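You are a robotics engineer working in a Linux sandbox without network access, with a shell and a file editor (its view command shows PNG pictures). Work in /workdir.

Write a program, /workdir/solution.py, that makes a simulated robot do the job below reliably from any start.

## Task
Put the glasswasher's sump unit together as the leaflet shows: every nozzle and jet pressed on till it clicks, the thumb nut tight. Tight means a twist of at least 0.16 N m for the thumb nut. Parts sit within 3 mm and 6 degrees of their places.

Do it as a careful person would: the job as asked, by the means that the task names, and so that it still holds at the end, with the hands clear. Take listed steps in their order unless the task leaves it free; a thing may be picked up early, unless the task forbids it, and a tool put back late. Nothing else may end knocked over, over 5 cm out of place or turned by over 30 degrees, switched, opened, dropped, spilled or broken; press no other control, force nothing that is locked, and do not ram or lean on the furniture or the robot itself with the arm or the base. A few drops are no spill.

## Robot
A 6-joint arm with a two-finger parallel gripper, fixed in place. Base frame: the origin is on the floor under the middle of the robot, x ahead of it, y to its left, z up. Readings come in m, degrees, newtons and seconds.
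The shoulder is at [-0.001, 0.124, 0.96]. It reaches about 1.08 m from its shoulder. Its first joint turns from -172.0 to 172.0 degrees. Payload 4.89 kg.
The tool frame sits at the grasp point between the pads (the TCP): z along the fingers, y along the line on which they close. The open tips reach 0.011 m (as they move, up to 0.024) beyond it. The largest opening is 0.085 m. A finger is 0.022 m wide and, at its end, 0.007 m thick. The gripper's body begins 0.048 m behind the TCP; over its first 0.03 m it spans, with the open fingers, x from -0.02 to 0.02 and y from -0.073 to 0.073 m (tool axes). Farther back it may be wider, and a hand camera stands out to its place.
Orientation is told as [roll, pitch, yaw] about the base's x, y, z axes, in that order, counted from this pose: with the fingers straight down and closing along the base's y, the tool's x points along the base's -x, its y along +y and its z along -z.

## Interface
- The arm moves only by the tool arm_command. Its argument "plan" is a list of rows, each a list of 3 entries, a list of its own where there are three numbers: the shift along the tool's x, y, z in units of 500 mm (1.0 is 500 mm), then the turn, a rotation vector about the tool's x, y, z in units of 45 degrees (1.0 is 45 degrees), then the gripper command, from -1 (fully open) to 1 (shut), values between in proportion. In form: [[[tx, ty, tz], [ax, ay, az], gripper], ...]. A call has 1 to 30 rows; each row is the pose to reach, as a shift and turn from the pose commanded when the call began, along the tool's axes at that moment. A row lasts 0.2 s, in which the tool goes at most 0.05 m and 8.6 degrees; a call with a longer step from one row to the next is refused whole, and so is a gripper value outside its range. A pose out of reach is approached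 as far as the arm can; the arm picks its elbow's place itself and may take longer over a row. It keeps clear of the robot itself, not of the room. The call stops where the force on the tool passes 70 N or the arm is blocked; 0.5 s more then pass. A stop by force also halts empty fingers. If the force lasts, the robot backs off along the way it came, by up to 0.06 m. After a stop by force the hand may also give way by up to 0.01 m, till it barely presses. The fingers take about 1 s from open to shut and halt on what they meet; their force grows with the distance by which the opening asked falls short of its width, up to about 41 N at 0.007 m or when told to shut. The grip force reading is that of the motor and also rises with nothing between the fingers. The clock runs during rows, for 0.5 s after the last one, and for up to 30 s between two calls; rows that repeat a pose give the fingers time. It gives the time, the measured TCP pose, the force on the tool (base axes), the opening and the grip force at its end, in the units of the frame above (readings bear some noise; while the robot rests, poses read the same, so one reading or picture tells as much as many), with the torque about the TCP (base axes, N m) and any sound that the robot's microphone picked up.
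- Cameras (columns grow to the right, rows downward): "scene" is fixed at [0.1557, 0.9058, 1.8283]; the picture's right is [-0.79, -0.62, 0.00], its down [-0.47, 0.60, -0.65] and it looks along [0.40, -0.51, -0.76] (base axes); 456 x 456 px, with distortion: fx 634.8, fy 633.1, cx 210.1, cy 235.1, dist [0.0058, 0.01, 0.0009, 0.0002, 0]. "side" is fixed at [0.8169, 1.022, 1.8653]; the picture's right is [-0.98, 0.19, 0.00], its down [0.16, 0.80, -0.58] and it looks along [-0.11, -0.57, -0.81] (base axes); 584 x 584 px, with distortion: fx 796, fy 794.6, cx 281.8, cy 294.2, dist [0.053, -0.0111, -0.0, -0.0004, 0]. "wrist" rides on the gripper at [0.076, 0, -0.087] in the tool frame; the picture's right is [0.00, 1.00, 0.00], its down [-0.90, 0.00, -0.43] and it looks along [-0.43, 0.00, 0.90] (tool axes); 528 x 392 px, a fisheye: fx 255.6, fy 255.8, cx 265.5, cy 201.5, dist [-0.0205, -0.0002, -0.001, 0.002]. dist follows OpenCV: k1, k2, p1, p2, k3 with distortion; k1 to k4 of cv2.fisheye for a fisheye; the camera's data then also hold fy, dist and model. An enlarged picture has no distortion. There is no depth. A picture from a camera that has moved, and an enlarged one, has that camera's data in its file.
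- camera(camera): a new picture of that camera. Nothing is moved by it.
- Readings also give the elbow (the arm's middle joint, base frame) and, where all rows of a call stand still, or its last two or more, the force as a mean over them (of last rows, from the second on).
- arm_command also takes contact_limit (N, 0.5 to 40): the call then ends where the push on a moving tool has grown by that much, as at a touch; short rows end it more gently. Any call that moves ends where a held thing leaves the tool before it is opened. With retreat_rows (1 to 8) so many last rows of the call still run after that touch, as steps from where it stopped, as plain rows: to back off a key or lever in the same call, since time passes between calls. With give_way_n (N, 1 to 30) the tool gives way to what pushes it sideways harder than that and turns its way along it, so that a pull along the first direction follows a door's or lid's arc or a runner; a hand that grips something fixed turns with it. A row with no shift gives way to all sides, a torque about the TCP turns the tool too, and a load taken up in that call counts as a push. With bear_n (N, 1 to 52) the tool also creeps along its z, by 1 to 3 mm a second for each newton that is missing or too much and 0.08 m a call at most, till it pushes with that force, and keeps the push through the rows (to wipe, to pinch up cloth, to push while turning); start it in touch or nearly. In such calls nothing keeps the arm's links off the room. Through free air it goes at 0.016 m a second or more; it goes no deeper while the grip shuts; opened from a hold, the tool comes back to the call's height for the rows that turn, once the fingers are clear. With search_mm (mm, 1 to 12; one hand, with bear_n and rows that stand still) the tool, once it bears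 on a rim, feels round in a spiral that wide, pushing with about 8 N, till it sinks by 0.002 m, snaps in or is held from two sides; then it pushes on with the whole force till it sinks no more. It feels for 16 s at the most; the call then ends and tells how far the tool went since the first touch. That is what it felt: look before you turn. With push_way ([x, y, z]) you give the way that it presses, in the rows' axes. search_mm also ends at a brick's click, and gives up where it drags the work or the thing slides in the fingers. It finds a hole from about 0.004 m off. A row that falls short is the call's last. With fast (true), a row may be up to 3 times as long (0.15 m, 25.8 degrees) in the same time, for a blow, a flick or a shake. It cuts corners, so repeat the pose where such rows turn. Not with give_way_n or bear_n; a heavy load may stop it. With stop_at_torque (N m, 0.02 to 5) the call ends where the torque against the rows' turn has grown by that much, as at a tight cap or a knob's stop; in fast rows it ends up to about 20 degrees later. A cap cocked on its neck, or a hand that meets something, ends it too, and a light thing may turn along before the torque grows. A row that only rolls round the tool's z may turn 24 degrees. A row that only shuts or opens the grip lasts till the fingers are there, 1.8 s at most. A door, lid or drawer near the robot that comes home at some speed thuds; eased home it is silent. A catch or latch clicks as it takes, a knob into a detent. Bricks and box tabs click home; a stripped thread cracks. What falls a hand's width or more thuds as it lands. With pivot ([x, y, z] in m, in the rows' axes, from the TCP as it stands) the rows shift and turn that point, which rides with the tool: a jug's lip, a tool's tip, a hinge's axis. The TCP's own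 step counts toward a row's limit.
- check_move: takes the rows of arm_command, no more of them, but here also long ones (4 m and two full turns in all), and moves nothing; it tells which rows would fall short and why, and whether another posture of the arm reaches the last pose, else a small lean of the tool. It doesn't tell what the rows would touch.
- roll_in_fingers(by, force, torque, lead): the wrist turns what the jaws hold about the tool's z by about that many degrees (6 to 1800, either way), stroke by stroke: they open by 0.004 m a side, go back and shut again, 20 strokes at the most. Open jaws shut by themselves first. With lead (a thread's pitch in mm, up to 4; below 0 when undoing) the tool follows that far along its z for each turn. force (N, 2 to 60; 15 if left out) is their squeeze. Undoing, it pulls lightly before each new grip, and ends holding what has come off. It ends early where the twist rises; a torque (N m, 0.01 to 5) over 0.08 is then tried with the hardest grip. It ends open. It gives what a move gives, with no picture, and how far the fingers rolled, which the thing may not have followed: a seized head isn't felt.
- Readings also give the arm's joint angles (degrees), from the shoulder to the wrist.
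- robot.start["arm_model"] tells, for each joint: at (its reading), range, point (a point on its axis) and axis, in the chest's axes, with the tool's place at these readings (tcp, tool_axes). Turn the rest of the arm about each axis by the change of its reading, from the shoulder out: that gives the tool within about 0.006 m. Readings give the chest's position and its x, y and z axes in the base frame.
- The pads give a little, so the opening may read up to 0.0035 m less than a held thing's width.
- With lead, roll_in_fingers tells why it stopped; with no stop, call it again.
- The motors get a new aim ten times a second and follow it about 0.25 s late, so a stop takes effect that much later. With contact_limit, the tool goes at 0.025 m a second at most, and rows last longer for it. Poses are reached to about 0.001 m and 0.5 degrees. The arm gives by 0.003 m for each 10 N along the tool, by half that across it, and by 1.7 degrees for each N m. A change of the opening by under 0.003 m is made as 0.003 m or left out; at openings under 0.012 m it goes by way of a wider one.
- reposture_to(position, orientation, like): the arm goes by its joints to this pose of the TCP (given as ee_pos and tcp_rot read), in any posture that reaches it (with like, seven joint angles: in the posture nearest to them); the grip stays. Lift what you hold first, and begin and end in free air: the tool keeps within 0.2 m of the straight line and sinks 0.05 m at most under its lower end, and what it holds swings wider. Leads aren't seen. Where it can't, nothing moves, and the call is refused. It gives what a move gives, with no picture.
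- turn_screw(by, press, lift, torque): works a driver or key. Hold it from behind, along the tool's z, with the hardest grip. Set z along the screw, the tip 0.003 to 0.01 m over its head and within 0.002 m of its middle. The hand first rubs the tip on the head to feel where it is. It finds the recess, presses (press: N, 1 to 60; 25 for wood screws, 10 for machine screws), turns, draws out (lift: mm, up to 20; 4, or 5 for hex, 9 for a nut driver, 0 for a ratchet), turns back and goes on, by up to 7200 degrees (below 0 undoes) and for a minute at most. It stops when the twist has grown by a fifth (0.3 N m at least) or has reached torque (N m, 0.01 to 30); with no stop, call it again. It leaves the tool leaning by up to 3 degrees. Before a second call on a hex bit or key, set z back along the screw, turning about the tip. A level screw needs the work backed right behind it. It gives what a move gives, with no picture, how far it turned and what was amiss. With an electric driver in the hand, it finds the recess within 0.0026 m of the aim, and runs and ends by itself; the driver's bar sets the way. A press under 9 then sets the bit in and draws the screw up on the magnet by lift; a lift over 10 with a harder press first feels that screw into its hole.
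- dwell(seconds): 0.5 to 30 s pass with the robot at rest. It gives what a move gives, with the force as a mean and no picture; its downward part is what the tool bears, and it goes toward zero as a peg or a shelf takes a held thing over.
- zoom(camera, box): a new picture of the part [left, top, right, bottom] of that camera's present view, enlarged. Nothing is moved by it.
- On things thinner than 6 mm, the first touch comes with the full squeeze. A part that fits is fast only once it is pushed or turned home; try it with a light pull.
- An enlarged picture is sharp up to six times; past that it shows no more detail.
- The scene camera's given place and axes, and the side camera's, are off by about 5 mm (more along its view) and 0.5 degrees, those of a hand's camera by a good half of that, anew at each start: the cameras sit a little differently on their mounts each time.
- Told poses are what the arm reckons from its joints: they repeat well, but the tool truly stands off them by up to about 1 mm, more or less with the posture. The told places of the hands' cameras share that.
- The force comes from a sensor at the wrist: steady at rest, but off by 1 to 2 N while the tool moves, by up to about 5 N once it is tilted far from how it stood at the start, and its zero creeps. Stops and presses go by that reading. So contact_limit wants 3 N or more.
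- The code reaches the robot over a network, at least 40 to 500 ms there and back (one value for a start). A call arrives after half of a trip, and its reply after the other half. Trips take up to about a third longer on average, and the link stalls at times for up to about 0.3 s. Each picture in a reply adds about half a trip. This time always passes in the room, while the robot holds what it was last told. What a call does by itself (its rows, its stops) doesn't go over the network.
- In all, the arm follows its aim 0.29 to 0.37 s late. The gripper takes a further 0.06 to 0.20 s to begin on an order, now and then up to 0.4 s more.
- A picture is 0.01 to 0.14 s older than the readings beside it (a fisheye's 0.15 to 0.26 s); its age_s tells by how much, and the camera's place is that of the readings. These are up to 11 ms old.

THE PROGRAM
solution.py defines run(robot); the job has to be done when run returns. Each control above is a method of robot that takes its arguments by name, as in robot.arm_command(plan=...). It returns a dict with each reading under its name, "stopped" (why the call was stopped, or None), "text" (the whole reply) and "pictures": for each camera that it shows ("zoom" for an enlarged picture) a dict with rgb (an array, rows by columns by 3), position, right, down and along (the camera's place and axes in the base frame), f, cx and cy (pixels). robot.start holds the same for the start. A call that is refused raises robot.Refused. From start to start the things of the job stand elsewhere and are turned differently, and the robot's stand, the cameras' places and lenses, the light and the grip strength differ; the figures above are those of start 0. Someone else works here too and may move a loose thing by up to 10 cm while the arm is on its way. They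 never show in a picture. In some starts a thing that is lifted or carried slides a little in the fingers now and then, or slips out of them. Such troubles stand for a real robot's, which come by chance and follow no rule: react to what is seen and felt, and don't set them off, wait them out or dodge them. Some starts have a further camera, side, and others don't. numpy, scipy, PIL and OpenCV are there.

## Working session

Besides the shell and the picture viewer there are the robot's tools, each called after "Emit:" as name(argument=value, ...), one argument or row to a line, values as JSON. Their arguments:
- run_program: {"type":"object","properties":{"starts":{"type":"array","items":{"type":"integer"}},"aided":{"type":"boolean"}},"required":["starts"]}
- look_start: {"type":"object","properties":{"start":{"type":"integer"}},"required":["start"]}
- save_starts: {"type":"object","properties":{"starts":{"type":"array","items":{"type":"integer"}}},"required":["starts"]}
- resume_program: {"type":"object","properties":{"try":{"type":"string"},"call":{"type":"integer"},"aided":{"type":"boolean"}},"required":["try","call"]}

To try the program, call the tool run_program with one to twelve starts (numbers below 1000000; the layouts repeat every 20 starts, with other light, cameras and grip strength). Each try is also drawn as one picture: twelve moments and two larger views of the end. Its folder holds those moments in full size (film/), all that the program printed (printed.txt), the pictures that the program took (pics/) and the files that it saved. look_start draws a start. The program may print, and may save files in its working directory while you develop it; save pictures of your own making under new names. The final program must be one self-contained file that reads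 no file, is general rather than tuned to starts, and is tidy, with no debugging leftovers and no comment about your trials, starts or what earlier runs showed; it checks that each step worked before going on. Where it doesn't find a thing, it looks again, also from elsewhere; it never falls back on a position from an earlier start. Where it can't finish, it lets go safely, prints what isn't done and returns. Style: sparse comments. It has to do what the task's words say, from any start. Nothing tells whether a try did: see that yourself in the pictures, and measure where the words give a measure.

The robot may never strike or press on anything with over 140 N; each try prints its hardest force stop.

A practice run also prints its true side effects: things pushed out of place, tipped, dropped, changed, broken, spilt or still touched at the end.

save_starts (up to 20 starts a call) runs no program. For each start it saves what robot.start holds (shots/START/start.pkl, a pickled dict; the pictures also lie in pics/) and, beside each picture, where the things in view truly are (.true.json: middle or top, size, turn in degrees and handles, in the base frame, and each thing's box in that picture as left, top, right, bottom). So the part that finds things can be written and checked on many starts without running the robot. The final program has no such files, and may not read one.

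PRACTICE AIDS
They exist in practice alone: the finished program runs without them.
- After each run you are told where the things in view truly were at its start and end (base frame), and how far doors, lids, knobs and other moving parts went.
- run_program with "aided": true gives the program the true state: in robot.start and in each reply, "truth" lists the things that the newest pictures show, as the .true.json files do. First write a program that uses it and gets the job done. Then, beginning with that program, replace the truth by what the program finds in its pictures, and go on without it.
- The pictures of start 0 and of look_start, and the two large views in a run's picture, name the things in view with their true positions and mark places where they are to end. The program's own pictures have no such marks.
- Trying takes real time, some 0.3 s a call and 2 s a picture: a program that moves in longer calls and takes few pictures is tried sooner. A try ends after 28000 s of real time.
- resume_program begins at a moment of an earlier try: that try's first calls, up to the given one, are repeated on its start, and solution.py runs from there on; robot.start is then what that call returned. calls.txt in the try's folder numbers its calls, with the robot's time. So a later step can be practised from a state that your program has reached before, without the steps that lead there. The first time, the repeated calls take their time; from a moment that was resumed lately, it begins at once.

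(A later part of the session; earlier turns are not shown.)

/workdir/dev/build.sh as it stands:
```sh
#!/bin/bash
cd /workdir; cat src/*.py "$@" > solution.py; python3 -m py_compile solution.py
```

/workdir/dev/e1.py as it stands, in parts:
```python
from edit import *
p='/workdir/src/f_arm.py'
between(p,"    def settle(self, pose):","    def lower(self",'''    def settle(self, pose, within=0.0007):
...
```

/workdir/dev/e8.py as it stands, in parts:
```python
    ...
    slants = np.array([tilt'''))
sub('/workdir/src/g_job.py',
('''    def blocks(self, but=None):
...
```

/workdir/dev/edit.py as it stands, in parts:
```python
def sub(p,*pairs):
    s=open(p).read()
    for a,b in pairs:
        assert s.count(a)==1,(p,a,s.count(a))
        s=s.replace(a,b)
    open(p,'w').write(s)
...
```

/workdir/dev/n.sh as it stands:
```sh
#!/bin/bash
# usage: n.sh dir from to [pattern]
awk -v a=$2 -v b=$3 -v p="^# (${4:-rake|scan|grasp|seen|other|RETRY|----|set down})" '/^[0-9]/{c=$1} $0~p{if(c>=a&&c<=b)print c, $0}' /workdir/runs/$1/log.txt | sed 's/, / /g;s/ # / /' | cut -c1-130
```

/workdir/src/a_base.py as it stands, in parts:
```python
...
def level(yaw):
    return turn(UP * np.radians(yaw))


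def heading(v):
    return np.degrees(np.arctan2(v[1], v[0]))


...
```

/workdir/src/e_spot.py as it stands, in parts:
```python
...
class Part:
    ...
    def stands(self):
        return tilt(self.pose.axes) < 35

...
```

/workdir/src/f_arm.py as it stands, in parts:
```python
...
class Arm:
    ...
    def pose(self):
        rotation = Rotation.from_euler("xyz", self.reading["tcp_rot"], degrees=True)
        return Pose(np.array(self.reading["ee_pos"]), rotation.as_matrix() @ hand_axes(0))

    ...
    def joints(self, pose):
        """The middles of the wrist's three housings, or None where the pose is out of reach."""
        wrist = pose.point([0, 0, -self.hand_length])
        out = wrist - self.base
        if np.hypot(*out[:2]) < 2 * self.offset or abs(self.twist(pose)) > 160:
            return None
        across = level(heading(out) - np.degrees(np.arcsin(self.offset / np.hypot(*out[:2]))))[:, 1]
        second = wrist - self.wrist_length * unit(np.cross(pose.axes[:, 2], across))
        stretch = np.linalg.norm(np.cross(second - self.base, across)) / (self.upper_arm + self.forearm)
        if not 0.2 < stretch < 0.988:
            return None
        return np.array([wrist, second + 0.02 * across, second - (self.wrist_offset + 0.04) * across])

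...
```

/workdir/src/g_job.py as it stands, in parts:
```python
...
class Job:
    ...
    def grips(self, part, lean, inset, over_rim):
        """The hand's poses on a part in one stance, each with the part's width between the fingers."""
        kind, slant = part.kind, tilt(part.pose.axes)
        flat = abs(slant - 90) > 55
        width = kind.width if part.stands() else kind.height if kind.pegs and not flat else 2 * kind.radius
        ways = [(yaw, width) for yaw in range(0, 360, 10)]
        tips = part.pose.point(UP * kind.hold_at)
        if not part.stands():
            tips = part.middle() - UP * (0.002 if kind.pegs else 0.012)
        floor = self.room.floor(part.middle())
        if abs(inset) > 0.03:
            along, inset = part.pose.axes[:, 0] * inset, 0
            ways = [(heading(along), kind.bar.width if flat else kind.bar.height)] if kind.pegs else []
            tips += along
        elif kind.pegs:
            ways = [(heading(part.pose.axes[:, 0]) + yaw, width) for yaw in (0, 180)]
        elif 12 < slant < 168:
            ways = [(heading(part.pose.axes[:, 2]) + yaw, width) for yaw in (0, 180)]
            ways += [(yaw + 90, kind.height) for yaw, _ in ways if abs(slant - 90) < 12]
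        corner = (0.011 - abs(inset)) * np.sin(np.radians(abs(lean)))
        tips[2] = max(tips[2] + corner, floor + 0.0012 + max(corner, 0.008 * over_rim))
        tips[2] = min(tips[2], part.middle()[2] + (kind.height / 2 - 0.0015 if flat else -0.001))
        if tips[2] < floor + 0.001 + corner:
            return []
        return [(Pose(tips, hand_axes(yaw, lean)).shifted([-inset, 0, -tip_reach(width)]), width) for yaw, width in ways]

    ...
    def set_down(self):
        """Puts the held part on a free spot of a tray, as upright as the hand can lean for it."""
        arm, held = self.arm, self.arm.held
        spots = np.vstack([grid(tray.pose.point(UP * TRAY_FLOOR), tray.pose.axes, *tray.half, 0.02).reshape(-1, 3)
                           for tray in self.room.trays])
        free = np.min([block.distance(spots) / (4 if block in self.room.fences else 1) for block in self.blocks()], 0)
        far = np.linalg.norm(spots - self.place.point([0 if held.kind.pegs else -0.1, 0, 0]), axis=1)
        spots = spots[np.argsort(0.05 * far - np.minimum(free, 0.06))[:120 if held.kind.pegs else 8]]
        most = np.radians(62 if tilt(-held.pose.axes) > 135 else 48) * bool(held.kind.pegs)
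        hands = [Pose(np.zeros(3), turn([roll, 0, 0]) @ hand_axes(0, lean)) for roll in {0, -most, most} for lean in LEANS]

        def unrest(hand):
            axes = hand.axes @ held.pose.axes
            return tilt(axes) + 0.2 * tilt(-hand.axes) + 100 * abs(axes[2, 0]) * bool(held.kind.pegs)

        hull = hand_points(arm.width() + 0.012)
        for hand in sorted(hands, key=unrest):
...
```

```bash
cd /workdir && sed -n 62,135p runs/051_start66/log.txt | cut -c1-330
```

```text
30 mv plan=7 contact_limit=4 t=580 [675.3, 335.7, 761.5] [-0.2, -32.9, -9.0] F [0.8, -1.0, 2.0] M [0.15, 0.24, 0.08] w=55.3 | joints allow a turn about the tool's z of: [140.0, -200.0]
31 mv plan=1 t=582 [675.3, 335.7, 761.6] [-0.2, -33.0, -8.7] F [0.2, -1.1, 4.3] M [0.1, 0.16, 0.09] w=30.8 | mean force: [0.46, -0.94, 3.13] joints allow a turn about the tool's z of: [140.0, -200.0]
32 mv plan=3 t=583 [675.0, 335.5, 800.8] [-0.2, -32.9, -8.8] F [0.9, -0.7, 0.9] M [0.11, 0.23, 0.02] w=30.8 | joints allow a turn about the tool's z of: [140.0, -200.0]
# set down 68 117 16.1
33 mv plan=20 t=588 [616.5, 443.2, 800.7] [66.7, -16.0, -122.5] F [1.9, -0.5, 0.2] M [0.13, 0.17, -0.1] w=30.8 | joints allow a turn about the tool's z of: [20.0, -60.0]
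34 mv plan=2 t=590 [616.6, 443.2, 787.0] [66.7, -16.0, -122.5] F [2.2, -0.6, 0.2] M [0.12, 0.2, -0.1] w=30.8 | joints allow a turn about the tool's z of: [20.0, -60.0]
35 mv plan=15 contact_limit=3 t=593 [616.7, 443.0, 767.5] [66.7, -16.0, -122.5] F [2.4, 0.1, 0.4] M [0.11, 0.22, -0.19] w=30.8 | joints allow a turn about the tool's z of: [20.0, -60.0]
36 mv plan=1 t=594 [616.7, 443.0, 767.5] [66.7, -16.0, -122.5] F [2.4, 0.2, 0.8] M [0.09, 0.21, -0.21] w=34.8 | mean force: [2.42, -0.08, 0.83] joints allow a turn about the tool's z of: [20.0, -50.0]
37 mv plan=1 t=596 [616.7, 443.0, 767.5] [66.7, -16.0, -122.5] F [2.6, -0.1, 1.2] M [0.13, 0.25, -0.2] w=42.8 | mean force: [2.41, -0.07, 0.98] joints allow a turn about the tool's z of: [20.0, -50.0]
38 mv plan=5 t=597 [595.6, 460.6, 835.6] [66.6, -16.0, -122.4] F [2.3, -0.6, 0.1] M [0.07, 0.13, -0.14] w=42.8 | joints allow a turn about the tool's z of: [20.0, -60.0]
# ---- rinse arm
39 mv plan=23 t=603 [692.4, 442.8, 991.9] [-0.1, 0.0, -0.4] F [0.3, 0.3, 0.6] M [-0.04, 0.03, -0.03] w=84.8 | joints allow a turn about the tool's z of: [150.0, -200.0]
40 zoom
41 zoom
# arm fits 0.29 [0.43, 0.14, 0.28, 0.16, 0.19, 0.14, 0.26, 0.29, 0.16, 1.0, 0.82]
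# scan rinse arm 1.92 q=1.00 at=[655.2, 428.5, 772.0] d=[-5.0, -0.1, 36.3] r=[129.0, 113.8, 9.7]
# grasp 52 [-3.0, 2.0, 22.0] 3.9
42 mv plan=23 t=617 [654.8, 409.7, 831.4] [0.2, -52.0, 82.5] F [-0.4, -0.7, 1.9] M [-0.11, -0.06, -0.05] w=54.7 | joints allow a turn about the tool's z of: [240.0, -110.0]
43 zoom
# arm fits 0.29 [0.44, 0.36, 0.04, 0.2, 0.3, 0.19, 0.0, 0.28, 0.18, 0.82, 0.92]
# other q=0.92 at=[657.0, 419.4, 757.4] d=[3.7, 8.1, -14.6] r=[4.6, 14.1, 0.6]
# seen q=0.92 at=[657.0, 419.4, 757.4] d=[1.8, -9.1, -14.6] r=[4.6, 14.1, 0.5]
# RETRY the rinse arm doesn't lie as it seemed
44 mv plan=4 t=624 [654.8, 409.7, 861.3] [0.2, -52.0, 82.5] F [0.3, -0.5, 1.1] M [-0.03, -0.03, 0.0] w=55.3 | joints allow a turn about the tool's z of: [240.0, -110.0]
# ---- rinse arm
# grasp 52 [-3.0, 1.0, 22.0] 15.7
45 mv plan=29 t=631 [658.6, 438.6, 815.3] [-0.1, -52.0, -96.9] F [1.9, 1.6, -1.6] M [-0.29, 0.18, -0.22] w=54.7 | joints allow a turn about the tool's z of: [20.0, -320.0]
46 zoom
# arm fits 0.16 [0.23, 0.32, 0.23, 0.25, 0.37, 0.13, 0.0, 0.17, 0.23, 0.94, 0.95]
# other q=0.95 at=[658.4, 428.7, 753.5] d=[-0.6, -7.5, -3.9] r=[-0.4, -2.6, -0.3]
# seen q=0.95 at=[658.4, 428.7, 753.5] d=[1.4, 9.4, -3.9] r=[-0.4, -2.5, -0.1]
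# RETRY the rinse arm doesn't lie as it seemed
47 mv plan=4 t=637 [658.8, 438.6, 845.5] [-0.1, -52.0, -96.9] F [2.2, 1.7, -1.7] M [-0.33, 0.2, -0.24] w=54.7 | joints allow a turn about the tool's z of: [20.0, -320.0]
# ---- rinse arm
# grasp 42 [-3.0, 0.0, 20.0] 34.2
48 mv plan=8 t=640 [659.7, 445.4, 809.0] [0.0, -42.4, -97.0] F [1.5, 1.3, -1.1] M [-0.21, 0.16, -0.14] w=54.7 | joints allow a turn about the tool's z of: [30.0, -310.0]
49 zoom
# arm fits 0.93 [0.32, 0.17, 0.22, 0.3, 0.26, 0.38, 0.38, 0.22, 0.34]
# other q=0.38 at=[655.7, 465.3, 757.1] d=[-2.5, 36.4, 3.6] r=[-12.5, -91.4, -2.7]
# seen q=0.98 at=[658.2, 428.9, 753.5] d=[-0.3, 0.2, -0.0] r=[-0.0, -0.0, -0.0]
50 mv plan=4 t=646 [659.6, 445.1, 785.2] [-0.1, -42.4, -97.0] F [1.4, 1.2, -0.9] M [-0.19, 0.16, -0.13] w=54.7 | joints allow a turn about the tool's z of: [30.0, -310.0]
# settle 0 0.2
51 mv plan=7 contact_limit=4 t=648 [659.9, 444.9, 766.2] [-0.3, -41.9, -96.8] F [1.8, 2.0, -1.2] M [-0.3, 0.2, -0.15] w=54.7 | joints allow a turn about the tool's z of: [30.0, -310.0]
52 mv plan=1 t=650 [659.8, 444.8, 766.1] [0.1, -41.8, -97.2] F [1.2, 1.5, -0.8] M [-0.28, 0.16, -0.12] w=30.8 | mean force: [1.42, 1.58, -0.7] joints allow a turn about the tool's z of: [30.0, -310.0]
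53 mv plan=3 t=651 [659.7, 445.0, 805.9] [0.1, -41.8, -97.2] F [1.9, 1.2, -2.1] M [-0.25, 0.21, -0.21] w=30.8 | joints allow a turn about the tool's z of: [30.0, -310.0]
# set down 68 116 10.4
54 mv plan=20 t=656 [549.2, 413.4, 800.8] [-67.1, -17.0, 19.4] F [2.6, 0.4, -1.3] M [-0.05, 0.08, -0.33] w=29.9 | joints allow a turn about the tool's z of: [110.0, -240.0]
55 mv plan=2 t=657 [549.3, 413.3, 788.0] [-67.1, -17.0, 19.4] F [2.4, 0.1, -1.3] M [-0.04, 0.09, -0.28] w=29.9 | joints allow a turn about the tool's z of: [110.0, -240.0]
56 mv plan=15 contact_limit=3 t=661 [549.1, 413.0, 767.6] [-67.1, -17.0, 19.4] F [2.6, 0.5, -1.3] M [-0.07, 0.09, -0.33] w=29.9 | joints allow a turn about the tool's z of: [110.0, -240.0]
57 mv plan=1 t=662 [549.1, 413.0, 767.7] [-67.1, -17.0, 19.4] F [2.6, 0.7, -0.8] M [-0.1, 0.07, -0.35] w=33.7 | mean force: [2.61, 0.58, -1.11] joints allow a turn about the tool's z of: [110.0, -240.0]
58 mv plan=1 t=664 [549.1, 413.0, 767.7] [-67.1, -17.0, 19.4] F [2.7, 0.4, -1.0] M [-0.11, 0.08, -0.34] w=41.7 | mean force: [2.58, 0.59, -0.93] joints allow a turn about the tool's z of: [110.0, -240.0]
59 mv plan=5 t=666 [536.6, 438.4, 836.2] [-67.1, -17.0, 19.4] F [2.5, 0.3, -0.8] M [-0.08, 0.09, -0.35] w=41.7 | joints allow a turn about the tool's z of: [110.0, -240.0]
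# ---- rinse arm
60 mv plan=16 t=667 [536.9, 437.9, 959.5] [-66.9, -17.0, 19.7] F [2.3, 0.1, 0.1] M [0.01, 0.11, -0.3] w=85.2 | joints allow a turn about the tool's z of: [110.0, -240.0] stops so far: 1 stopped in row 5: the arm was blocked (arm near the robot's body); the commanded pose is now the measured one
# RETRY the hand was held up on its way
61 mv plan=4 t=669 [536.6, 438.3, 987.3] [-66.9, -16.9, 19.7] F [2.2, 0.8, -1.3] M [-0.16, 0.04, -0.32] w=85.2 | joints allow a turn about the tool's z of: [110.0, -240.0] stops so far: 1
62 mv plan=16 t=670 [541.7, 426.3, 1050.1] [-66.8, -17.0, 20.3] F [2.2, 0.2, -0.7] M [-0.07, 0.08, -0.28] w=85.2 | out of reach, approached as far as the arm can: row 3 (row 3: the arm would meet the robot's body; short by 0.026 m and 1.0 degrees) joints allow a turn about the tool's z of: [110.0, -240.0] stops so far: 1
# RETRY the hand was held up on its way
63 mv plan=4 t=672 [541.5, 426.1, 1080.5] [-66.8, -17.0, 20.3] F [2.3, 0.5, -1.2] M [-0.13, 0.05, -0.32] w=85.2 | joints allow a turn about the tool's z of: [110.0, -240.0] stops so far: 1
64 mv plan=17 t=673 [542.4, 423.1, 1080.5] [-66.8, -17.0, 20.3] F [2.0, 0.5, -0.4] M [-0.04, 0.08, -0.29] w=85.2 | out of reach, approached as far as the arm can: row 1 (row 1: the arm would meet the robot's body; short by 0.034 m and 2.0 degrees) joints allow a turn about the tool's z of: [110.0, -240.0] stops so far: 1
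# RETRY the hand was held up on its way
65 mv plan=4 t=674 [542.6, 423.3, 1109.8] [-66.8, -17.0, 20.3] F [2.6, 0.3, -1.1] M [-0.11, 0.06, -0.35] w=85.2 | joints allow a turn about the tool's z of: [110.0, -240.0] stops so far: 1
66 mv plan=18 t=675 [545.1, 418.9, 1110.1] [-66.8, -17.0, 20.8] F [2.0, 0.9, -0.7] M [-0.11, 0.08, -0.32] w=85.2 | out of reach, approached as far as the arm can: row 1 (row 1: the arm would meet the robot's body; short by 0.032 m and 1.0 degrees) joints allow a turn about the tool's z of: [110.0, -230.0] stops so far: 1
# RETRY the hand was held up on its way
67 mv plan=4 t=677 [544.8, 418.7, 1139.9] [-66.8, -17.0, 20.8] F [2.3, 0.4, -0.7] M [-0.07, 0.07, -0.32] w=85.2 | joints allow a turn about the tool's z of: [110.0, -230.0] stops so far: 1
68 mv plan=19 t=678 [546.1, 414.9, 1139.9] [-66.8, -17.0, 20.8] F [2.2, 0.7, -1.2] M [-0.16, 0.04, -0.31] w=85.2 | out of reach, approached as far as the arm can: row 1 (row 1: the arm would meet the robot's body; short by 0.032 m and 1.0 degrees) joints allow a turn about the tool's z of: [110.0, -230.0] stops so far: 1
# RETRY the hand was held up on its way
69 mv plan=4 t=679 [545.9, 414.7, 1170.4] [-66.8, -17.0, 20.8] F [2.1, 0.9, -0.6] M [-0.09, 0.07, -0.33] w=85.2 | joints allow a turn about the tool's z of: [110.0, -230.0] stops so far: 1
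70 mv plan=19 t=680 [548.7, 409.1, 1170.8] [-66.9, -17.0, 21.3] F [2.1, 0.5, -0.4] M [-0.03, 0.08, -0.28] w=85.2 | out of reach, approached as far as the arm can: row 1 (row 1: the arm would meet the robot's body; short by 0.03 m and 1.0 degrees) joints allow a turn about the tool's z of: [0.0, 0.0] stops so far: 1
# RETRY the hand was held up on its way
71 mv plan=4 t=682 [548.8, 409.5, 1200.3] [-66.8, -17.0, 21.3] F [2.3, 0.8, -1.3] M [-0.15, 0.05, -0.35] w=85.2 | joints allow a turn about the tool's z of: [0.0, 0.0] stops so far: 1
# mount [0.001829722643987753, 0.0011014937736681645, 0.0007052156763036062, 0.005198847979918407, -0.00653746207566661, -0.0018350012642396416] cpu 46
```

```bash
cd /workdir/dev && cat edit.py mkresume.py && python3 - <<'E'
from edit import sub
sub("f_arm.py" if False else "/workdir/src/f_arm.py",
('''        across = level(heading(out) - np.degrees(np.arcsin(self.offset / np.hypot(*out[:2]))))[:, 1]
''','''        outward, across, _ = level(heading(out) - np.degrees(np.arcsin(self.offset / np.hypot(*out[:2])))).T
'''),
('''        if not 0.2 < stretch < 0.988:
''','''        if not 0.2 < stretch < 0.988 or pose.axes[:, 2] @ (outward + across) < -0.97:
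'''),
('''or None where the pose is out of reach."""''','''or None where the pose is out of reach or meets the forearm."""'''))
E
cat /tmp/res.py | head -40
```

```text
def sub(p,*pairs):
    s=open(p).read()
    for a,b in pairs:
        assert s.count(a)==1,(p,a,s.count(a))
        s=s.replace(a,b)
    open(p,'w').write(s)
def between(p,a,b,new):
    s=open(p).read(); i=s.index(a); j=s.index(b,i) if b else len(s)
    open(p,'w').write(s[:i]+new+s[j:])
# usage: mkresume.py rundir n_fitted n_steps > extra.py ; for resume_program
from lib import *
r,job=job_from_run(sys.argv[1]); n=int(sys.argv[2]); m=int(sys.argv[3]); s=job.robot.start
L=lambda v: v.tolist() if isinstance(v,np.ndarray) else {k:L(x) for k,x in v.items()} if isinstance(v,dict) else [L(x) for x in v] if isinstance(v,(list,tuple)) else float(v) if isinstance(v,np.floating) else v
P=lambda p:f"Pose(np.array({L(p.at)}),np.array({L(p.axes)}))"
B=lambda b:f"Block({P(b.pose)},{L(b.half)},{b.height},{b.rounding},{b.wall})"
st={k:L(s[k]) for k in('ee_pos','tcp_rot','arm_model','chest position')}; st['pictures']={'wrist':{k:L(v) for k,v in s['pictures']['wrist'].items() if k!='rgb'}}
done=[x.kind for x in LEAFLET[:n+1]]; loose=[]
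for p in sorted(job.loose,key=lambda p:apart(p.pose.at,job.room.plate.at)):
    if p.kind in done: done.remove(p.kind)
    else: loose.append(p)
print(f'''
_init=Arm.__init__
def _arm(self,robot):
    now=robot.start; robot.start={st}; robot.start['pictures']['wrist']['rgb']=np.zeros((392,528,3),np.uint8)
    _init(self,robot); self.reading=now; self.aim=self.pose(); self.mount=np.array({L(r.mount)})
Arm.__init__=_arm
def _assemble(self):
    self.place={P(job.place)}; room=self.room=Room.__new__(Room); room.plate={P(job.room.plate)}; room.table=room.plate.at[2]
    room.brink={B(job.room.brink)}; room.trays=[{",".join(map(B,job.room.trays))}]; room.fences=[{",".join(map(B,job.room.fences))}]
    self.loose=[{",".join(f"Part(KINDS[{KINDS.index(p.kind)}],{P(p.pose)})" for p in loose)}]
    self.rails=[{",".join(B(Block(Pose(p.pose.at,job.place.axes).raised(-RAIL_HEIGHT),RAILS_HALF,RAIL_HEIGHT)) for p in job.loose if p.kind is RING)}]
    for seat in LEAFLET[:{n}]: self.fitted[seat]=Part(seat.kind,self.target(seat))
    self.recover(); self.find_unit()
    for seat in LEAFLET[{n}:{n+m}]: self.persist(seat.kind.name,12,self.step,seat)
Job.assemble=_assemble
''')

_init=Arm.__init__
def _arm(self,robot):
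    now=robot.start; robot.start={'ee_pos': [0.5631, -0.1284, 1.0283], 'tcp_rot': [-0.1, 0.0, 0.1], 'arm_model': {'at': [-29.23, 3.58, 0.0, 103.3, 106.92, 90.11, -29.29], 'range': [[-170.0, 170.0], [-95.0, 112.0], [0.0, 0.0], [2.0, 164.0], [-66.0, 273.0], [-170.0, 170.0], [-175.0, 175.0]], 'point': [[0.06, 0.0, 0.0], [0.1274, 0.1204, 0.0], [0.1274, 0.1204, 0.0], [0.0866, -0.0069, 0.4242], [0.4139, -0.19, 0.3103], [0.4759, -0.0792, 0.3103], [0.5632, -0.1282, 0.2104]], 'axis': [[0.0, 0.0, 1.0], [0.4883, 0.8726, 0.0], [0.0, 0.0, 0.0], [0.4883, 0.8726, 0.0], [-0.4883, -0.8726, 0.0], [-0.8726, 0.4883, -0.0005], [-0.0005, -0.0019, -1.0]], 'slides': [False, False, False, False, False, False, False], 'tcp': [0.5631, -0.1285, 0.0683], 'tool_axes': [[-1.0, -0.0011, 0.0005], [-0.0011, 1.0, -0.0019], [-0.0005, -0.0019, -1.0]]}, 'chest position': [-0.0, -0.0001, 0.9599], 'pictures': {'wrist': {'position': [0.4873, -0.1287, 1.1158], 'right': [-0.001, 1.0, -0.0007], 'down': [0.903, 0.0012, 0.4296], 'along': [0.4296, -0.0003, -0.903], 'f': 255.6, 'cx': 265.5, 'cy': 201.5, 'fy': 255.8, 'dist': [-0.0205, -0.0002, -0.001, 0.002], 'model': 'fisheye', 'age_s': 0.161}}}; robot.start['pictures']['wrist']['rgb']=np.zeros((392,528,3),np.uint8)
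    _init(self,robot); self.reading=now; self.aim=self.pose(); self.mount=np.array([0.001829722643987753, 0.0011014937736681645, 0.0007052156763036062, 0.005198847979918407, -0.00653746207566661, -0.0018350012642396416])
Arm.__init__=_arm
def _assemble(self):
    self.place=Pose(np.array([0.6289821863174438, 0.13379165530204773, 0.7196920241649192]),np.array([[0.9999711291171284, 0.007598745436946856, 0.0], [-0.007598745436946856, 0.9999711291171284, 0.0], [0.0, 0.0, 1.0]])); room=self.room=Room.__new__(Room); room.plate=Pose(np.array([0.6214616851336705, 0.15126451381756964, 0.7196920241649192]),np.array([[0.9999930200818897, -0.003736279901322838, 5.283579345791356e-13], [0.003736279901322837, 0.99999302008189, 2.639804111910497e-12], [-5.382172937307798e-13, -2.6378115931622962e-12, 0.9999999999999999]])); room.table=room.plate.at[2]
    room.brink=Block(Pose(np.array([-0.6409811476613092, 0.14344206200697024, 0.7196920241649192]),np.array([[0.9999711291171284, 0.007598745436946856, 0.0], [-0.007598745436946856, 0.9999711291171284, 0.0], [0.0, 0.0, 1.0]])),[1, 3],3,0.0,0.0); room.trays=[Block(Pose(np.array([0.628186047077179, 0.4238061010837555, 0.7196920241649192]),np.array([[0.007598591256379017, -0.9999711302887292, 0.0], [0.9999711302887292, 0.007598591256379017, 0.0], [0.0, 0.0, 1.0000000000000002]])),[0.11450000411272049, 0.1495000228881836],0.015,0.017,0.004),Block(Pose(np.array([0.6277786493301392, -0.1562076061964035, 0.7196920241649192]),np.array([[0.007598724410589286, -0.9999711292769066, 0.0], [0.9999711292769066, 0.007598724410589286, 0.0], [0.0, 0.0, 1.0]])),[0.11449999666213989, 0.1495000079870224],0.015,0.017,0.004)]; room.fences=[Block(Pose(np.array([0.6173561057989152, -1.3961641722471587, 0.7196920241649192]),np.array([[-0.9999711291171284, -0.007598745436946856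, 0.0], [0.007598745436946856, -0.9999711291171284, 0.0], [0.0, 0.0, 1.0]])),[3, 1],3,0.0,0.0),Block(Pose(np.array([0.945249884598896, 0.10853516089617812, 0.8378936372059275]),np.array([[0.6090012112297851, 0.14669387787847293, -0.7794860043090129], [-0.0903137692759026, 0.98918193786228, 0.11559635325650788], [0.7880107536067219, 0.0, 0.6156614753256583]])),[0.15, 0.21],0.005,0.0,0.0)]
    self.loose=[Part(KINDS[3],Pose(np.array([0.7131590475847632, 0.3581973949075172, 0.7336920241646704]),np.array([[1.0, 4.6307645362046514e-23, -9.240164599020508e-15], [-4.630763937573676e-23, 1.0, 6.478574795584579e-16], [9.240164599020508e-15, -6.478574795584579e-16, 1.0]]))),Part(KINDS[8],Pose(np.array([0.6524451686023836, -0.15652610405186998, 0.7256920241645298]),np.array([[1.0, -1.079729555227171e-22, -2.0532483259440628e-14], [1.0797480311805283e-22, 1.0, 8.998401763114981e-14], [2.0532483259440628e-14, -8.998401763114981e-14, 1.0]]))),Part(KINDS[9],Pose(np.array([0.48858794836759495, -0.15458134394823048, 0.725692024164652]),np.array([[1.0, 1.364326500924538e-22, 4.456047726557085e-14], [-1.3643270543001656e-22, 1.0, 1.2418530069699152e-15], [-4.456047726557085e-14, -1.2418530069699152e-15, 1.0]]))),Part(KINDS[9],Pose(np.array([0.4879646616162131, -0.21245064492220733, 0.7256920241646916]),np.array([[1.0, 7.414669077812847e-23, 7.222850722776432e-14], [-7.414451834689174e-23, 1.0, -3.0077199710694877e-14], [-7.222850722776432e-14, 3.0077199710694877e-14, 1.0]]))),Part(KINDS[9],Pose(np.array([0.6206351075986599, -0.306308314546196, 0.7196920241646323]),np.array([[1.0, -1.0559959926033144e-22, -3.0519402757319014e-14], [1.056007623290566e-22, 1.0, 3.810915745559183e-14], [3.0519402757319014e-14, -3.810915745559183e-14, 1.0]]))),Part(KINDS[9],Pose(np.array([0.49066790008883837, -0.30839521639408773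, 0.7196920241647117]),np.array([[1.0, -6.369800238180587e-23, 1.9071004282273933e-15], [6.369792557059644e-23, 1.0, 4.0276436586750864e-14], [-1.9071004282273933e-15, -4.0276436586750864e-14, 1.0]])))]
    self.rails=[Block(Pose(np.array([0.6379987418501784, 0.35827224551992437, 0.7256920241648518]),np.array([[0.9999711291171284, 0.007598745436946856, 0.0], [-0.007598745436946856, 0.9999711291171284, 0.0], [0.0, 0.0, 1.0]])),[0.019, 0.01],0.008,0.0,0.0),Block(Pose(np.array([0.7131590475847632, 0.3581973949075172, 0.7256920241646704]),np.array([[0.9999711291171284, 0.007598745436946856, 0.0], [-0.007598745436946856, 0.9999711291171284, 0.0], [0.0, 0.0, 1.0]])),[0.019, 0.01],0.008,0.0,0.0)]
    for seat in LEAFLET[:10]: self.fitted[seat]=Part(seat.kind,self.target(seat))
    self.recover(); self.find_unit()
    for seat in LEAFLET[10:12]: self.persist(seat.kind.name,12,self.step,seat)
Job.assemble=_assemble
```

```bash
cd /workdir && dev/build.sh dev/x_debug.py /tmp/res.py && echo ok
```

```text
ok
```

Emit:
resume_program(
  try="047_start66",
  call=299,
)

```text
start 66: the program ran to its end; ended at 814 s after 104 calls; force stops 0; side effects: none; picture: runs/052_start66/film.png
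truly, at the start (base frame, m): sump plate middle [0.621, 0.151, 0.799], turned -90.0 degrees; fine filter middle [0.725, -0.094, 0.744], turned -90.0 degrees; scrap strainer middle [0.862, -0.217, 0.74], turned -150.0 degrees; overflow pipe middle [0.719, -0.232, 0.751], turned -90.0 degrees; bearing ring middle [0.712, 0.358, 0.736], turned -90.0 degrees; wash arm middle [0.627, 0.492, 0.739], turned 180.0 degrees; spacer bush middle [0.786, 0.293, 0.728], turned -17.0 degrees; rinse arm middle [0.627, 0.424, 0.737], turned 180.0 degrees; bearing ring middle [0.637, 0.358, 0.736], turned -90.0 degrees; wash nozzle middle [0.587, -0.081, 0.734], turned -90.0 degrees; wash nozzle middle [0.44, 0.103, 0.728], turned -95.0 degrees; wash nozzle middle [0.75, -0.314, 0.728], turned 11.0 degrees; wash nozzle middle [0.433, 0.054, 0.728], turned -163.0 degrees; rinse jet middle [0.49, -0.308, 0.728], turned -54.0 degrees; rinse jet middle [0.487, -0.212, 0.734], turned -15.0 degrees; rinse jet middle [0.488, -0.154, 0.734], turned -164.0 degrees
truly, at the end (base frame, m): sump plate middle [0.621, 0.151, 0.799], turned -90.0 degrees; fine filter middle [0.572, 0.236, 0.76], turned -40.0 degrees; scrap strainer middle [0.571, 0.236, 0.774], turned -63.0 degrees; bearing ring middle [0.712, 0.358, 0.736], turned -90.0 degrees; wash arm middle [0.622, 0.151, 0.813], turned 137.0 degrees; rinse arm middle [0.648, 0.43, 0.742], turned 94.0 degrees; wash nozzle middle [0.706, 0.072, 0.826], turned -55.0 degrees; wash nozzle middle [0.538, 0.229, 0.826], turned 47.0 degrees; wash nozzle middle [0.578, 0.192, 0.826], turned -17.0 degrees; rinse jet middle [0.49, -0.308, 0.728], turned -54.0 degrees; rinse jet middle [0.487, -0.212, 0.734], turned -15.0 degrees; rinse jet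 middle [0.488, -0.154, 0.734], turned -164.0 degrees; rinse jet middle [0.62, -0.306, 0.728], turned -101.0 degrees; thumb nut middle [0.652, -0.156, 0.736], turned -90.0 degrees; draining tray middle [0.627, 0.424, 0.727], turned -90.0 degrees; leaflet middle [0.944, 0.111, 0.853], turned -98.0 degrees
Trying again: the rinse arm doesn't lie as it seemed
Trying again: the fingers met something
Trying again: the rinse arm doesn't lie as it seemed
Trying again: the rinse arm doesn't lie as it seemed
Trying again: the rinse arm doesn't lie as it seemed
Trying again: the rinse arm doesn't lie as it seemed
Trying again: the rinse arm doesn't lie as it seemed
Trying again: the rinse arm doesn't lie as it seemed
Not done: rinse arm.
Not fitted: rinse arm, bearing ring, thumb nut, rinse jet, rinse jet, rinse jet, rinse jet
```

```bash
cd /workdir && dev/n.sh 052_start66 0 200
```

```text
3 ---- rinse arm
6 scan rinse arm 1.94 q=1.02 at=[688.0 335.0 746.0] d=[-0.5 -3.2 10.3] r=[13.9 171.8 24.4]
6 grasp 10 [-1.0 -3.0 14.0] 0.6
16 grasp 33 [-2.0 -3.0 18.0] 4.6
18 other q=0.77 at=[687.7 334.0 747.1] d=[-2.4 -0.6 1.1] r=[-14.3 9.1 0.8]
18 seen q=0.77 at=[687.7 334.0 747.1] d=[-0.3 -1.1 1.1] r=[-14.2 9.2 2.0]
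18 RETRY the rinse arm doesn't lie as it seemed
19 ---- rinse arm
19 grasp 42 [-3.0 -0.0 20.0] 2.4
21 other q=0.88 at=[684.0 334.4 750.0] d=[-4.4 0.6 2.9] r=[0.9 -1.8 -0.3]
21 seen q=0.93 at=[688.5 333.8 747.1] d=[0.8 -0.2 0.0] r=[-0.0 0.0 -0.8]
25 RETRY the fingers met something
26 ---- rinse arm
26 grasp 33 [-4.0 -0.0 19.0] 2.4
28 other q=0.98 at=[686.3 334.5 748.6] d=[-1.5 0.6 1.5] r=[-3.1 -2.7 0.4]
28 seen q=0.96 at=[687.8 334.0 747.1] d=[-0.7 0.1 0.0] r=[-0.0 -0.0 -0.5]
32 set down 68 117 17.0
38 ---- rinse arm
41 scan rinse arm 1.97 q=1.06 at=[658.1 428.2 759.8] d=[-4.4 -1.6 24.1] r=[129.5 113.4 4.5]
41 grasp 42 [-3.0 1.0 21.0] 18.6
43 other q=0.91 at=[658.4 422.2 755.6] d=[1.6 6.7 -4.2] r=[7.1 13.2 0.7]
43 seen q=0.91 at=[658.4 422.2 755.6] d=[0.3 -6.1 -4.2] r=[7.1 13.2 0.6]
43 RETRY the rinse arm doesn't lie as it seemed
44 ---- rinse arm
44 grasp 42 [-3.0 1.0 20.0] 31.2
46 other q=0.44 at=[652.6 437.9 755.2] d=[-6.9 3.9 -0.4] r=[-11.1 -94.0 -4.9]
46 seen q=0.87 at=[659.5 434.0 755.6] d=[1.1 11.8 0.0] r=[-0.0 0.0 -0.0]
46 RETRY the rinse arm doesn't lie as it seemed
47 ---- rinse arm
47 grasp 42 [-3.0 1.0 20.0] 39.7
49 other q=0.99 at=[658.9 428.6 753.4] d=[-0.6 -4.9 -2.2] r=[0.3 -4.1 -0.1]
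49 seen q=0.99 at=[658.9 428.6 753.4] d=[-0.6 -5.4 -2.3] r=[0.3 -4.1 -0.1]
49 RETRY the rinse arm doesn't lie as it seemed
50 ---- rinse arm
50 grasp 42 [-4.0 0.0 21.0] 34.1
52 other q=0.94 at=[658.3 422.1 749.1] d=[-0.6 -6.4 -4.2] r=[0.7 -4.4 -0.2]
52 seen q=0.97 at=[659.0 428.5 753.3] d=[0.1 -0.0 -0.0] r=[-0.0 -0.0 -0.0]
56 set down 58 130 12.6
62 ---- rinse arm
65 scan rinse arm 1.96 q=1.04 at=[640.9 419.0 754.6] d=[-1.3 1.5 19.0] r=[171.2 17.8 2.1]
65 grasp 42 [-3.0 1.0 20.0] 5.2
67 other q=1.02 at=[639.8 417.4 748.1] d=[11.3 1.8 -6.4] r=[8.2 2.8 0.1]
67 seen q=1.02 at=[639.8 417.4 748.1] d=[-1.1 -1.6 -6.5] r=[8.2 2.8 -0.1]
67 RETRY the rinse arm doesn't lie as it seemed
68 ---- rinse arm
68 grasp 33 [-3.0 -0.0 19.0] 14.0
70 other q=1.01 at=[640.4 417.1 747.7] d=[0.6 0.0 -0.4] r=[0.7 -0.2 -0.0]
70 seen q=1.01 at=[639.9 417.1 748.1] d=[0.1 -0.3 -0.1] r=[-0.0 -0.0 -0.0]
74 set down 67 117 15.4
80 ---- rinse arm
83 scan rinse arm 1.99 q=1.07 at=[647.8 427.8 761.1] d=[-2.3 1.9 25.4] r=[124.5 119.8 7.3]
83 grasp 42 [-3.0 1.0 20.0] 19.8
85 other q=0.97 at=[649.0 426.2 753.3] d=[1.1 13.3 -7.7] r=[3.7 7.0 0.5]
85 seen q=0.97 at=[649.0 426.2 753.3] d=[1.2 -1.6 -7.7] r=[3.7 7.0 0.3]
85 RETRY the rinse arm doesn't lie as it seemed
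86 ---- rinse arm
86 grasp 42 [-3.0 -0.0 20.0] 33.8
88 other q=0.40 at=[655.6 451.6 752.7] d=[7.0 23.1 -0.7] r=[2.8 104.1 1.9]
88 seen q=0.97 at=[648.6 428.5 753.4] d=[-0.3 2.3 0.1] r=[0.0 0.0 -0.2]
92 set down 68 117 15.2
98 ---- rinse arm
101 scan rinse arm 1.92 q=1.00 at=[647.5 429.6 760.4] d=[-2.4 0.6 24.7] r=[118.4 126.1 7.7]
101 grasp 42 [-3.0 1.0 20.0] 19.1
103 other q=0.89 at=[648.6 429.7 752.8] d=[-0.3 13.9 -7.6] r=[5.4 10.4 0.5]
103 seen q=0.89 at=[648.6 429.7 752.8] d=[1.2 0.1 -7.6] r=[5.4 10.4 0.3]
103 RETRY the rinse arm doesn't lie as it seemed
```

View /workdir/runs/052_start66/film.png

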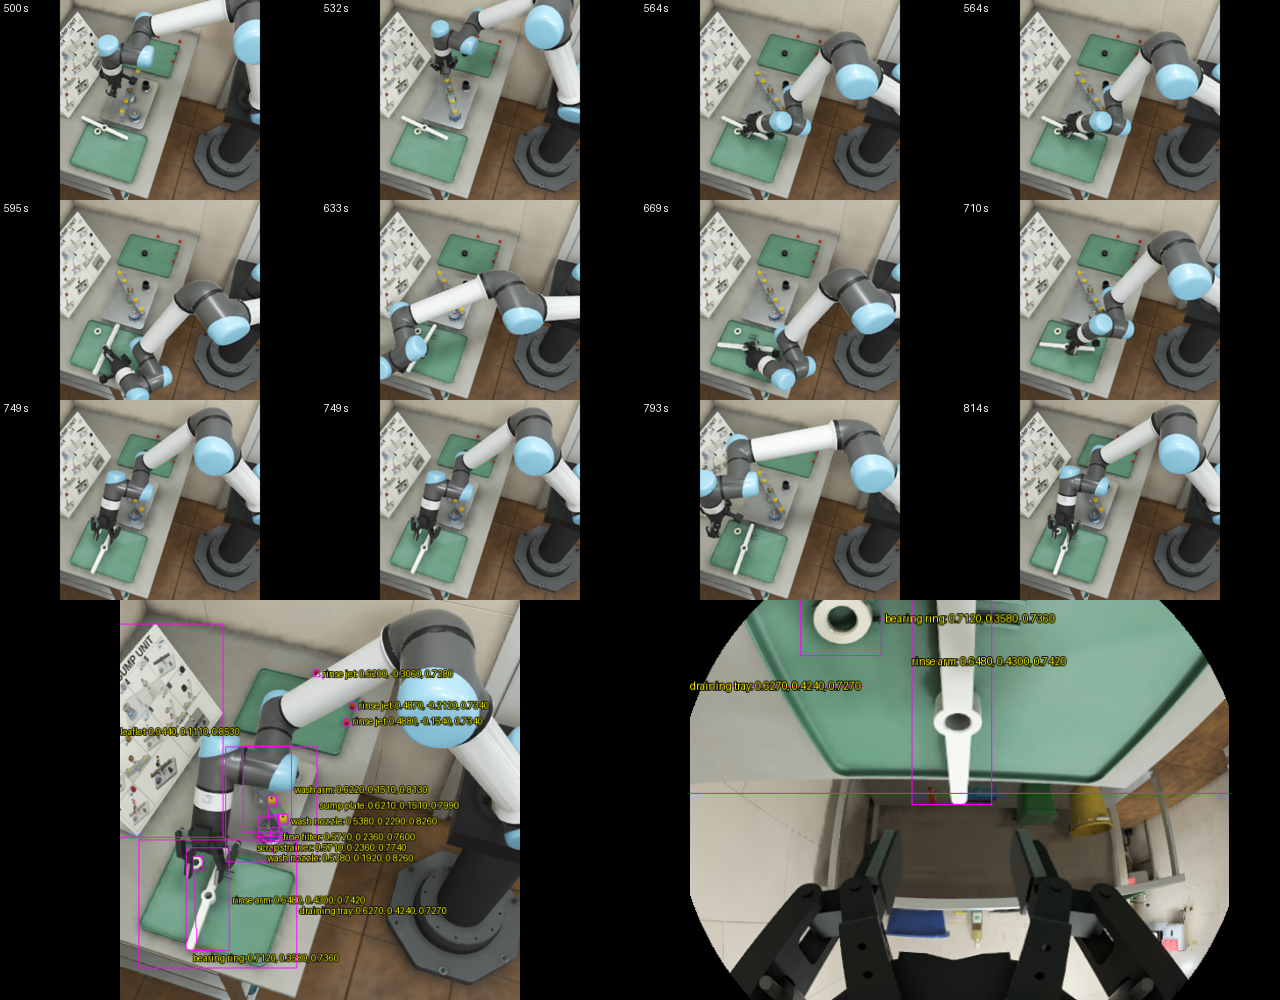

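```bash
cd /workdir/dev && python3 - <<'E'
from edit import sub
sub("/workdir/src/g_job.py",
('''                    if not part.stands():
                        merit -=''','''                    if not part.stands() and not part.kind.pegs:
                        merit -='''),
('np.radians(62 if','np.radians(82 if'))
E
cd /workdir && dev/build.sh dev/x_debug.py /tmp/res.py && cat src/b_shapes.py
```

```text
class Lathe:
    """A solid of revolution: its outline as (radius, height) in mm, about an upright axis at (x, y)."""

    def __init__(self, profile, x=0.0, y=0.0, lowest=0.0):
        self.profile = np.array(profile, float) * MM
        self.origin = np.array([x, y, 0.0]) * MM
        self.lowest = lowest * MM
        cells = np.round(self.profile * 1e4).astype(np.int32)
        body = np.zeros(cells.max(0)[::-1] + 3, np.uint8)
        cv2.fillPoly(body, [cells + [0, 1]], 1)
        self.body = cv2.erode(body, np.ones((3, 3)))

    def moved(self, offset):
        other = copy(self)
        other.origin = self.origin + offset
        return other

    def edges(self, eye):
        """Points and tangents of the rims and flanks that are visible from eye."""
        eye = eye - self.origin
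        points, tangents = [], []
        for r, z in self.profile:
            if r > 0:
                a = np.linspace(0, 2 * np.pi, int(np.clip(r / MM * 6, 24, 56)), endpoint=False)
                points.append(np.c_[r * np.cos(a), r * np.sin(a), z + 0 * a])
                tangents.append(np.c_[-np.sin(a), np.cos(a), 0 * a])
        for (r0, z0), (r1, z1) in zip(self.profile, self.profile[1:]):
            if z0 - z1 > 3.5 * MM:
                cosine = (r0 + (r1 - r0) * (eye[2] - z0) / (z1 - z0)) / max(np.hypot(*eye[:2]), 1e-9)
                for side in (-1, 1) if abs(cosine) < 0.8 else ():
                    a = np.arctan2(eye[1], eye[0]) + side * np.arccos(cosine)
                    ends = np.outer([r0, r1], [np.cos(a), np.sin(a), 0]) + np.outer([z0, z1], UP)
                    line = np.linspace(*ends, int((z0 - z1) / MM) + 2)[1:-1]
                    points.append(line)
                    tangents.append(np.tile(unit(ends[1] - ends[0]), (len(line), 1)))
        points, tangents = np.vstack(points), np.vstack(tangents)
        way = points[:, None] + unit(eye - points)[:, None] * np.geomspace(0.5 * MM, 0.1, 48)[:, None]
        rows = np.clip(way[..., 2] * 1e4 + 1.5, 0, self.body.shape[0] - 1).astype(int)
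        columns = np.clip(np.hypot(way[..., 0], way[..., 1]) * 1e4 + 0.5, 0, self.body.shape[1] - 1).astype(int)
        visible = ~self.body[rows, columns].any(1) & (points[:, 2] >= self.lowest)
        return points[visible] + self.origin, tangents[visible]


class Bar:
    """An arm's bar, a box along x, by its length, width and height in mm."""

    def __init__(self, *size):
        self.length, self.width, self.height = np.array(size) * MM

    def edges(self, eye):
        """Points and tangents of the long edges that are visible from eye, without the stretch at the hub."""
        middle = UP * self.height / 2
        corners = np.array([(0, y * self.width, z * self.height) for y in (-0.5, 0.5) for z in (-0.5, 0.5)])
        corners = corners[((eye - middle - corners) * corners > 0).any(1)] + middle
        along = np.outer([-1, 1], np.linspace(0.026, self.length / 2 - 0.006, 24)).reshape(-1, 1) * [1, 0, 0]
        points = (corners[:, None] + along).reshape(-1, 3)
        return points, np.tile([1.0, 0, 0], (len(points), 1))


def sleeve(radius, height, lowest=0.0):
    return Lathe([(8.5, 1.2), (8.5, height - 1.25), (9.75, height), (radius - 0.65, height),
                  (radius, height - 0.65), (radius, 0.65)], lowest=lowest)


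def drum(x, radius, bottom, top):
    return Lathe([(0, top), (radius, top), (radius, bottom), (0, bottom)], x, lowest=bottom + 0.5)


def peg(x, radius, hole, top):
    return Lathe([(0, top), (hole, top), (radius, top - 1.25), (radius, top - 8), (0, top - 8)], x, lowest=top - 2)


def socket(hole, bore, seat):
    return Lathe([(0, 22), (hole, 22), (bore, 22), (bore, 33.7), (bore + 2, 35.8), (bore + 4.1, 35.6),
                  (bore + 4.5, 18), (0, 18)], *seat[:2] / MM, lowest=20)


PLATE_HALF = (0.105, 0.14)
PLATE_TOP, SOCKET_FLOOR, SOCKET_RIM, SHOULDER, SHAFT_END, SPINDLE_TOP = 0.022, 0.022, 0.036, 0.076, 0.146, 0.158
FILTER_SEAT, PIPE_SEAT = np.array([-0.05, 0.085, 0.0]), np.array([-0.05, -0.085, 0.0])
FILTER_SOCKET, PIPE_SOCKET = [socket(20.3, 25.6, FILTER_SEAT)], [socket(11.4, 16.6, PIPE_SEAT)]
SPINDLE = [Lathe([(0, 157.6), (3.6, 157.6), (5, 155.8), (5, 146), (6.5, 146), (8, 144.4), (8, 76), (0, 76)],
                 lowest=122)]
PLATE = FILTER_SOCKET + PIPE_SOCKET + SPINDLE
POSTS = ((FILTER_SEAT, FILTER_SOCKET), (PIPE_SEAT, PIPE_SOCKET), (np.zeros(3), SPINDLE))
WASH_PEGS, RINSE_PEGS = (-115, -60, 60, 115), (-108, -55, 55, 108)
TRAY_FLOOR, TRAY_RIM = 0.006, 0.015
RAILS_HALF, RAIL_HEIGHT = (0.019, 0.01), 0.008
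LEAFLET_HALF, LEAFLET_SLOPE = (0.15, 0.21), 52


@dataclass(frozen=True, eq=False)
class Kind:
    """A kind of part. Its colour shows on face, a ring given by two radii and a height in mm.
    The fingers take it where it is width wide, with their tips hold_at above its foot."""
    name: str
    count: int
    colour: str
    face: tuple
    radius: float
    height: float
    width: float
    hold_at: float
    shape: list
    pegs: tuple = ()
    bar: Bar = None

    def span(self):
        """The radius of the ball that holds the part."""
        return self.bar.length / 2 if self.pegs else np.hypot(self.radius, self.height / 2)

    def fallen(self, slant):
        """An arm's shape as it shows when it lies on its side or on its pegs."""
        radius, height, deck = self.radius / MM, self.height / MM, self.bar.height / MM
        if slant > 145:
            return [Lathe([(8.5, 0), (8.5, height), (radius, height), (radius, 0)]), self.bar]
        pegs = [drum(x, self.shape[1].profile[:, 0].max() / MM, deck, deck + 8) for x in self.pegs]
        return [drum(0, radius, 0, height), *pegs, self.bar]


PIPE = Kind("overflow pipe", 1, "pitch", (0, 12.5, 50), 0.016, 0.05, 0.032, 0.022,
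            [Lathe([(12.5, 0), (12.5, 48.8), (14.8, 50), (16, 47.8), (16, 2)], lowest=1)])
FILTER = Kind("fine filter", 1, "blue", (21.7, 25, 36), 0.025, 0.036, 0.05, 0.018,
              [Lathe([(0, 12), (21.7, 0.9), (21.7, 34.6), (22.9, 36), (24.95, 35.3), (25, 1.5), (0, 0)], lowest=1)])
STRAINER = Kind("scrap strainer", 1, "dotted", (6, 25, 26), 0.025, 0.04, 0.012, 0.028,
                [Lathe([(0, 40), (4.8, 40), (6, 38.8), (6, 26), (25, 26), (25, 24), (21, 24), (21, 1.5), (0, 0)])])
RING = Kind("bearing ring", 2, "white", (9, 16, 5), 0.016, 0.005, 0.032, -0.003, [sleeve(16, 5)])
WASH_ARM = Kind("wash arm", 1, "grey", (9, 20.4, 24.4), 0.0205, 0.0244, 0.041, 0.01,
                [sleeve(20.45, 24.4, 18)] + [peg(x, 5, 3.1, 26.1) for x in WASH_PEGS], WASH_PEGS, Bar(270, 28, 18))
NOZZLE = Kind("wash nozzle", 4, "yellow", (2.9, 9.3, 15), 0.01, 0.016, 0.0195, 0.002,
              [Lathe([(0, 16.2), (2.9, 16.2), (7, 16), (9.65, 12), (9.65, 0), (5.5, 0), (0, 0)])])
BUSH = Kind("spacer bush", 1, "brass", (9, 13, 16), 0.013, 0.016, 0.026, 0.003, [sleeve(12.95, 16)])
RINSE_ARM = Kind("rinse arm", 1, "white", (9, 15.5, 20), 0.0155, 0.02, 0.031, 0.004,
                 [sleeve(15.5, 20, 14)] + [peg(x, 3.5, 1.6, 22.1) for x in RINSE_PEGS], RINSE_PEGS, Bar(250, 16, 14))
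NUT = Kind("thumb nut", 1, "black", (0, 16.4, 19), 0.017, 0.02, 0.033, 0.004,
           [Lathe([(0, 20), (14, 20), (16.6, 16.9), (16.6, 0), (5.5, 0), (0, 0)])])
JET = Kind("rinse jet", 4, "red", (1.4, 7, 15), 0.0075, 0.016, 0.0145, 0.002,
           [Lathe([(0, 16.2), (1.4, 16.2), (4.5, 16), (7.2, 12), (7.2, 0), (4, 0), (0, 0)])])
KINDS = (PIPE, FILTER, STRAINER, RING, WASH_ARM, NOZZLE, BUSH, RINSE_ARM, NUT, JET)
EITHER_WAY_UP = (PIPE, RING, BUSH)


@dataclass(frozen=True, eq=False)
class Seat:
    """Where a part goes, in the axes of its carrier (None for the plate).
    The guide is the socket, spindle or peg that takes it, and begins mouth above the seat.
    Till it is pressed or screwed home, the part stands proud of the seat.
    An arm tips on the spindle by sag degrees when one of its pegs is pushed."""
    kind: Kind
    carrier: Kind
    offset: np.ndarray
    mouth: float
    guide: list
    proud: float = 0.0
    yaw: float = 0.0
    sag: float = 0.0


def on_spindle(kind, height, **more):
    return Seat(kind, None, UP * height, SPINDLE_TOP - height, SPINDLE, **more)


def on_pegs(kind, arm, height, sag):
    return [Seat(kind, arm, np.array([arm.pegs[k] * MM, 0, height]), 0.008, [arm.shape[k + 1]], proud=0.008,
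                 sag=sag * np.sign(arm.pegs[k])) for k in (1, 2, 0, 3)]


LEAFLET = [Seat(PIPE, None, PIPE_SEAT + UP * SOCKET_FLOOR, 0.014, PIPE_SOCKET),
           Seat(FILTER, None, FILTER_SEAT + UP * SOCKET_FLOOR, 0.014, FILTER_SOCKET),
           Seat(STRAINER, FILTER, UP * 0.012, 0.024, FILTER.shape),
           on_spindle(RING, SHOULDER),
           on_spindle(WASH_ARM, 0.081, yaw=90),
           *on_pegs(NOZZLE, WASH_ARM, 0.018, 4.5),
           on_spindle(BUSH, 0.105),
           on_spindle(RINSE_ARM, 0.121),
           on_spindle(RING, 0.141),
           on_spindle(NUT, SHAFT_END, proud=0.008),
           *on_pegs(JET, RINSE_ARM, 0.014, 4.2)]
THREAD_PITCH, NUT_TORQUE, HARDEST_PRESS = 0.0015, 0.28, 52


@dataclass(eq=False)
class Pose:
    """The middle of a thing's foot, its axes as columns, and the share of its edges that a picture bore out."""
    at: np.ndarray
    axes: np.ndarray
    quality: float = 0.0

    def point(self, offset):
        return self.at + np.asarray(offset) @ self.axes.T

    def shifted(self, offset):
        return Pose(self.point(offset), self.axes, self.quality)

    def raised(self, by):
        return Pose(self.at + UP * by, self.axes, self.quality)

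    def at_height(self, z):
        return self.raised(z - self.at[2])

    def turned(self, pivot, rotation, shift=0.0):
        return Pose(pivot + rotation @ (self.at - pivot) + shift, rotation @ self.axes, self.quality)

    def towards(self, other, share):
        rotation = Rotation.from_matrix(other.axes @ self.axes.T).as_rotvec()
        return self.turned(self.at, turn(rotation * share), (other.at - self.at) * share)

    def swung(self, pivot, yaw):
        return self.turned(pivot, level(yaw))

    def __matmul__(self, other):
        return Pose(self.point(other.at), self.axes @ other.axes, other.quality)

    def inverse(self):
        return Pose(-self.at @ self.axes, self.axes.T)
```

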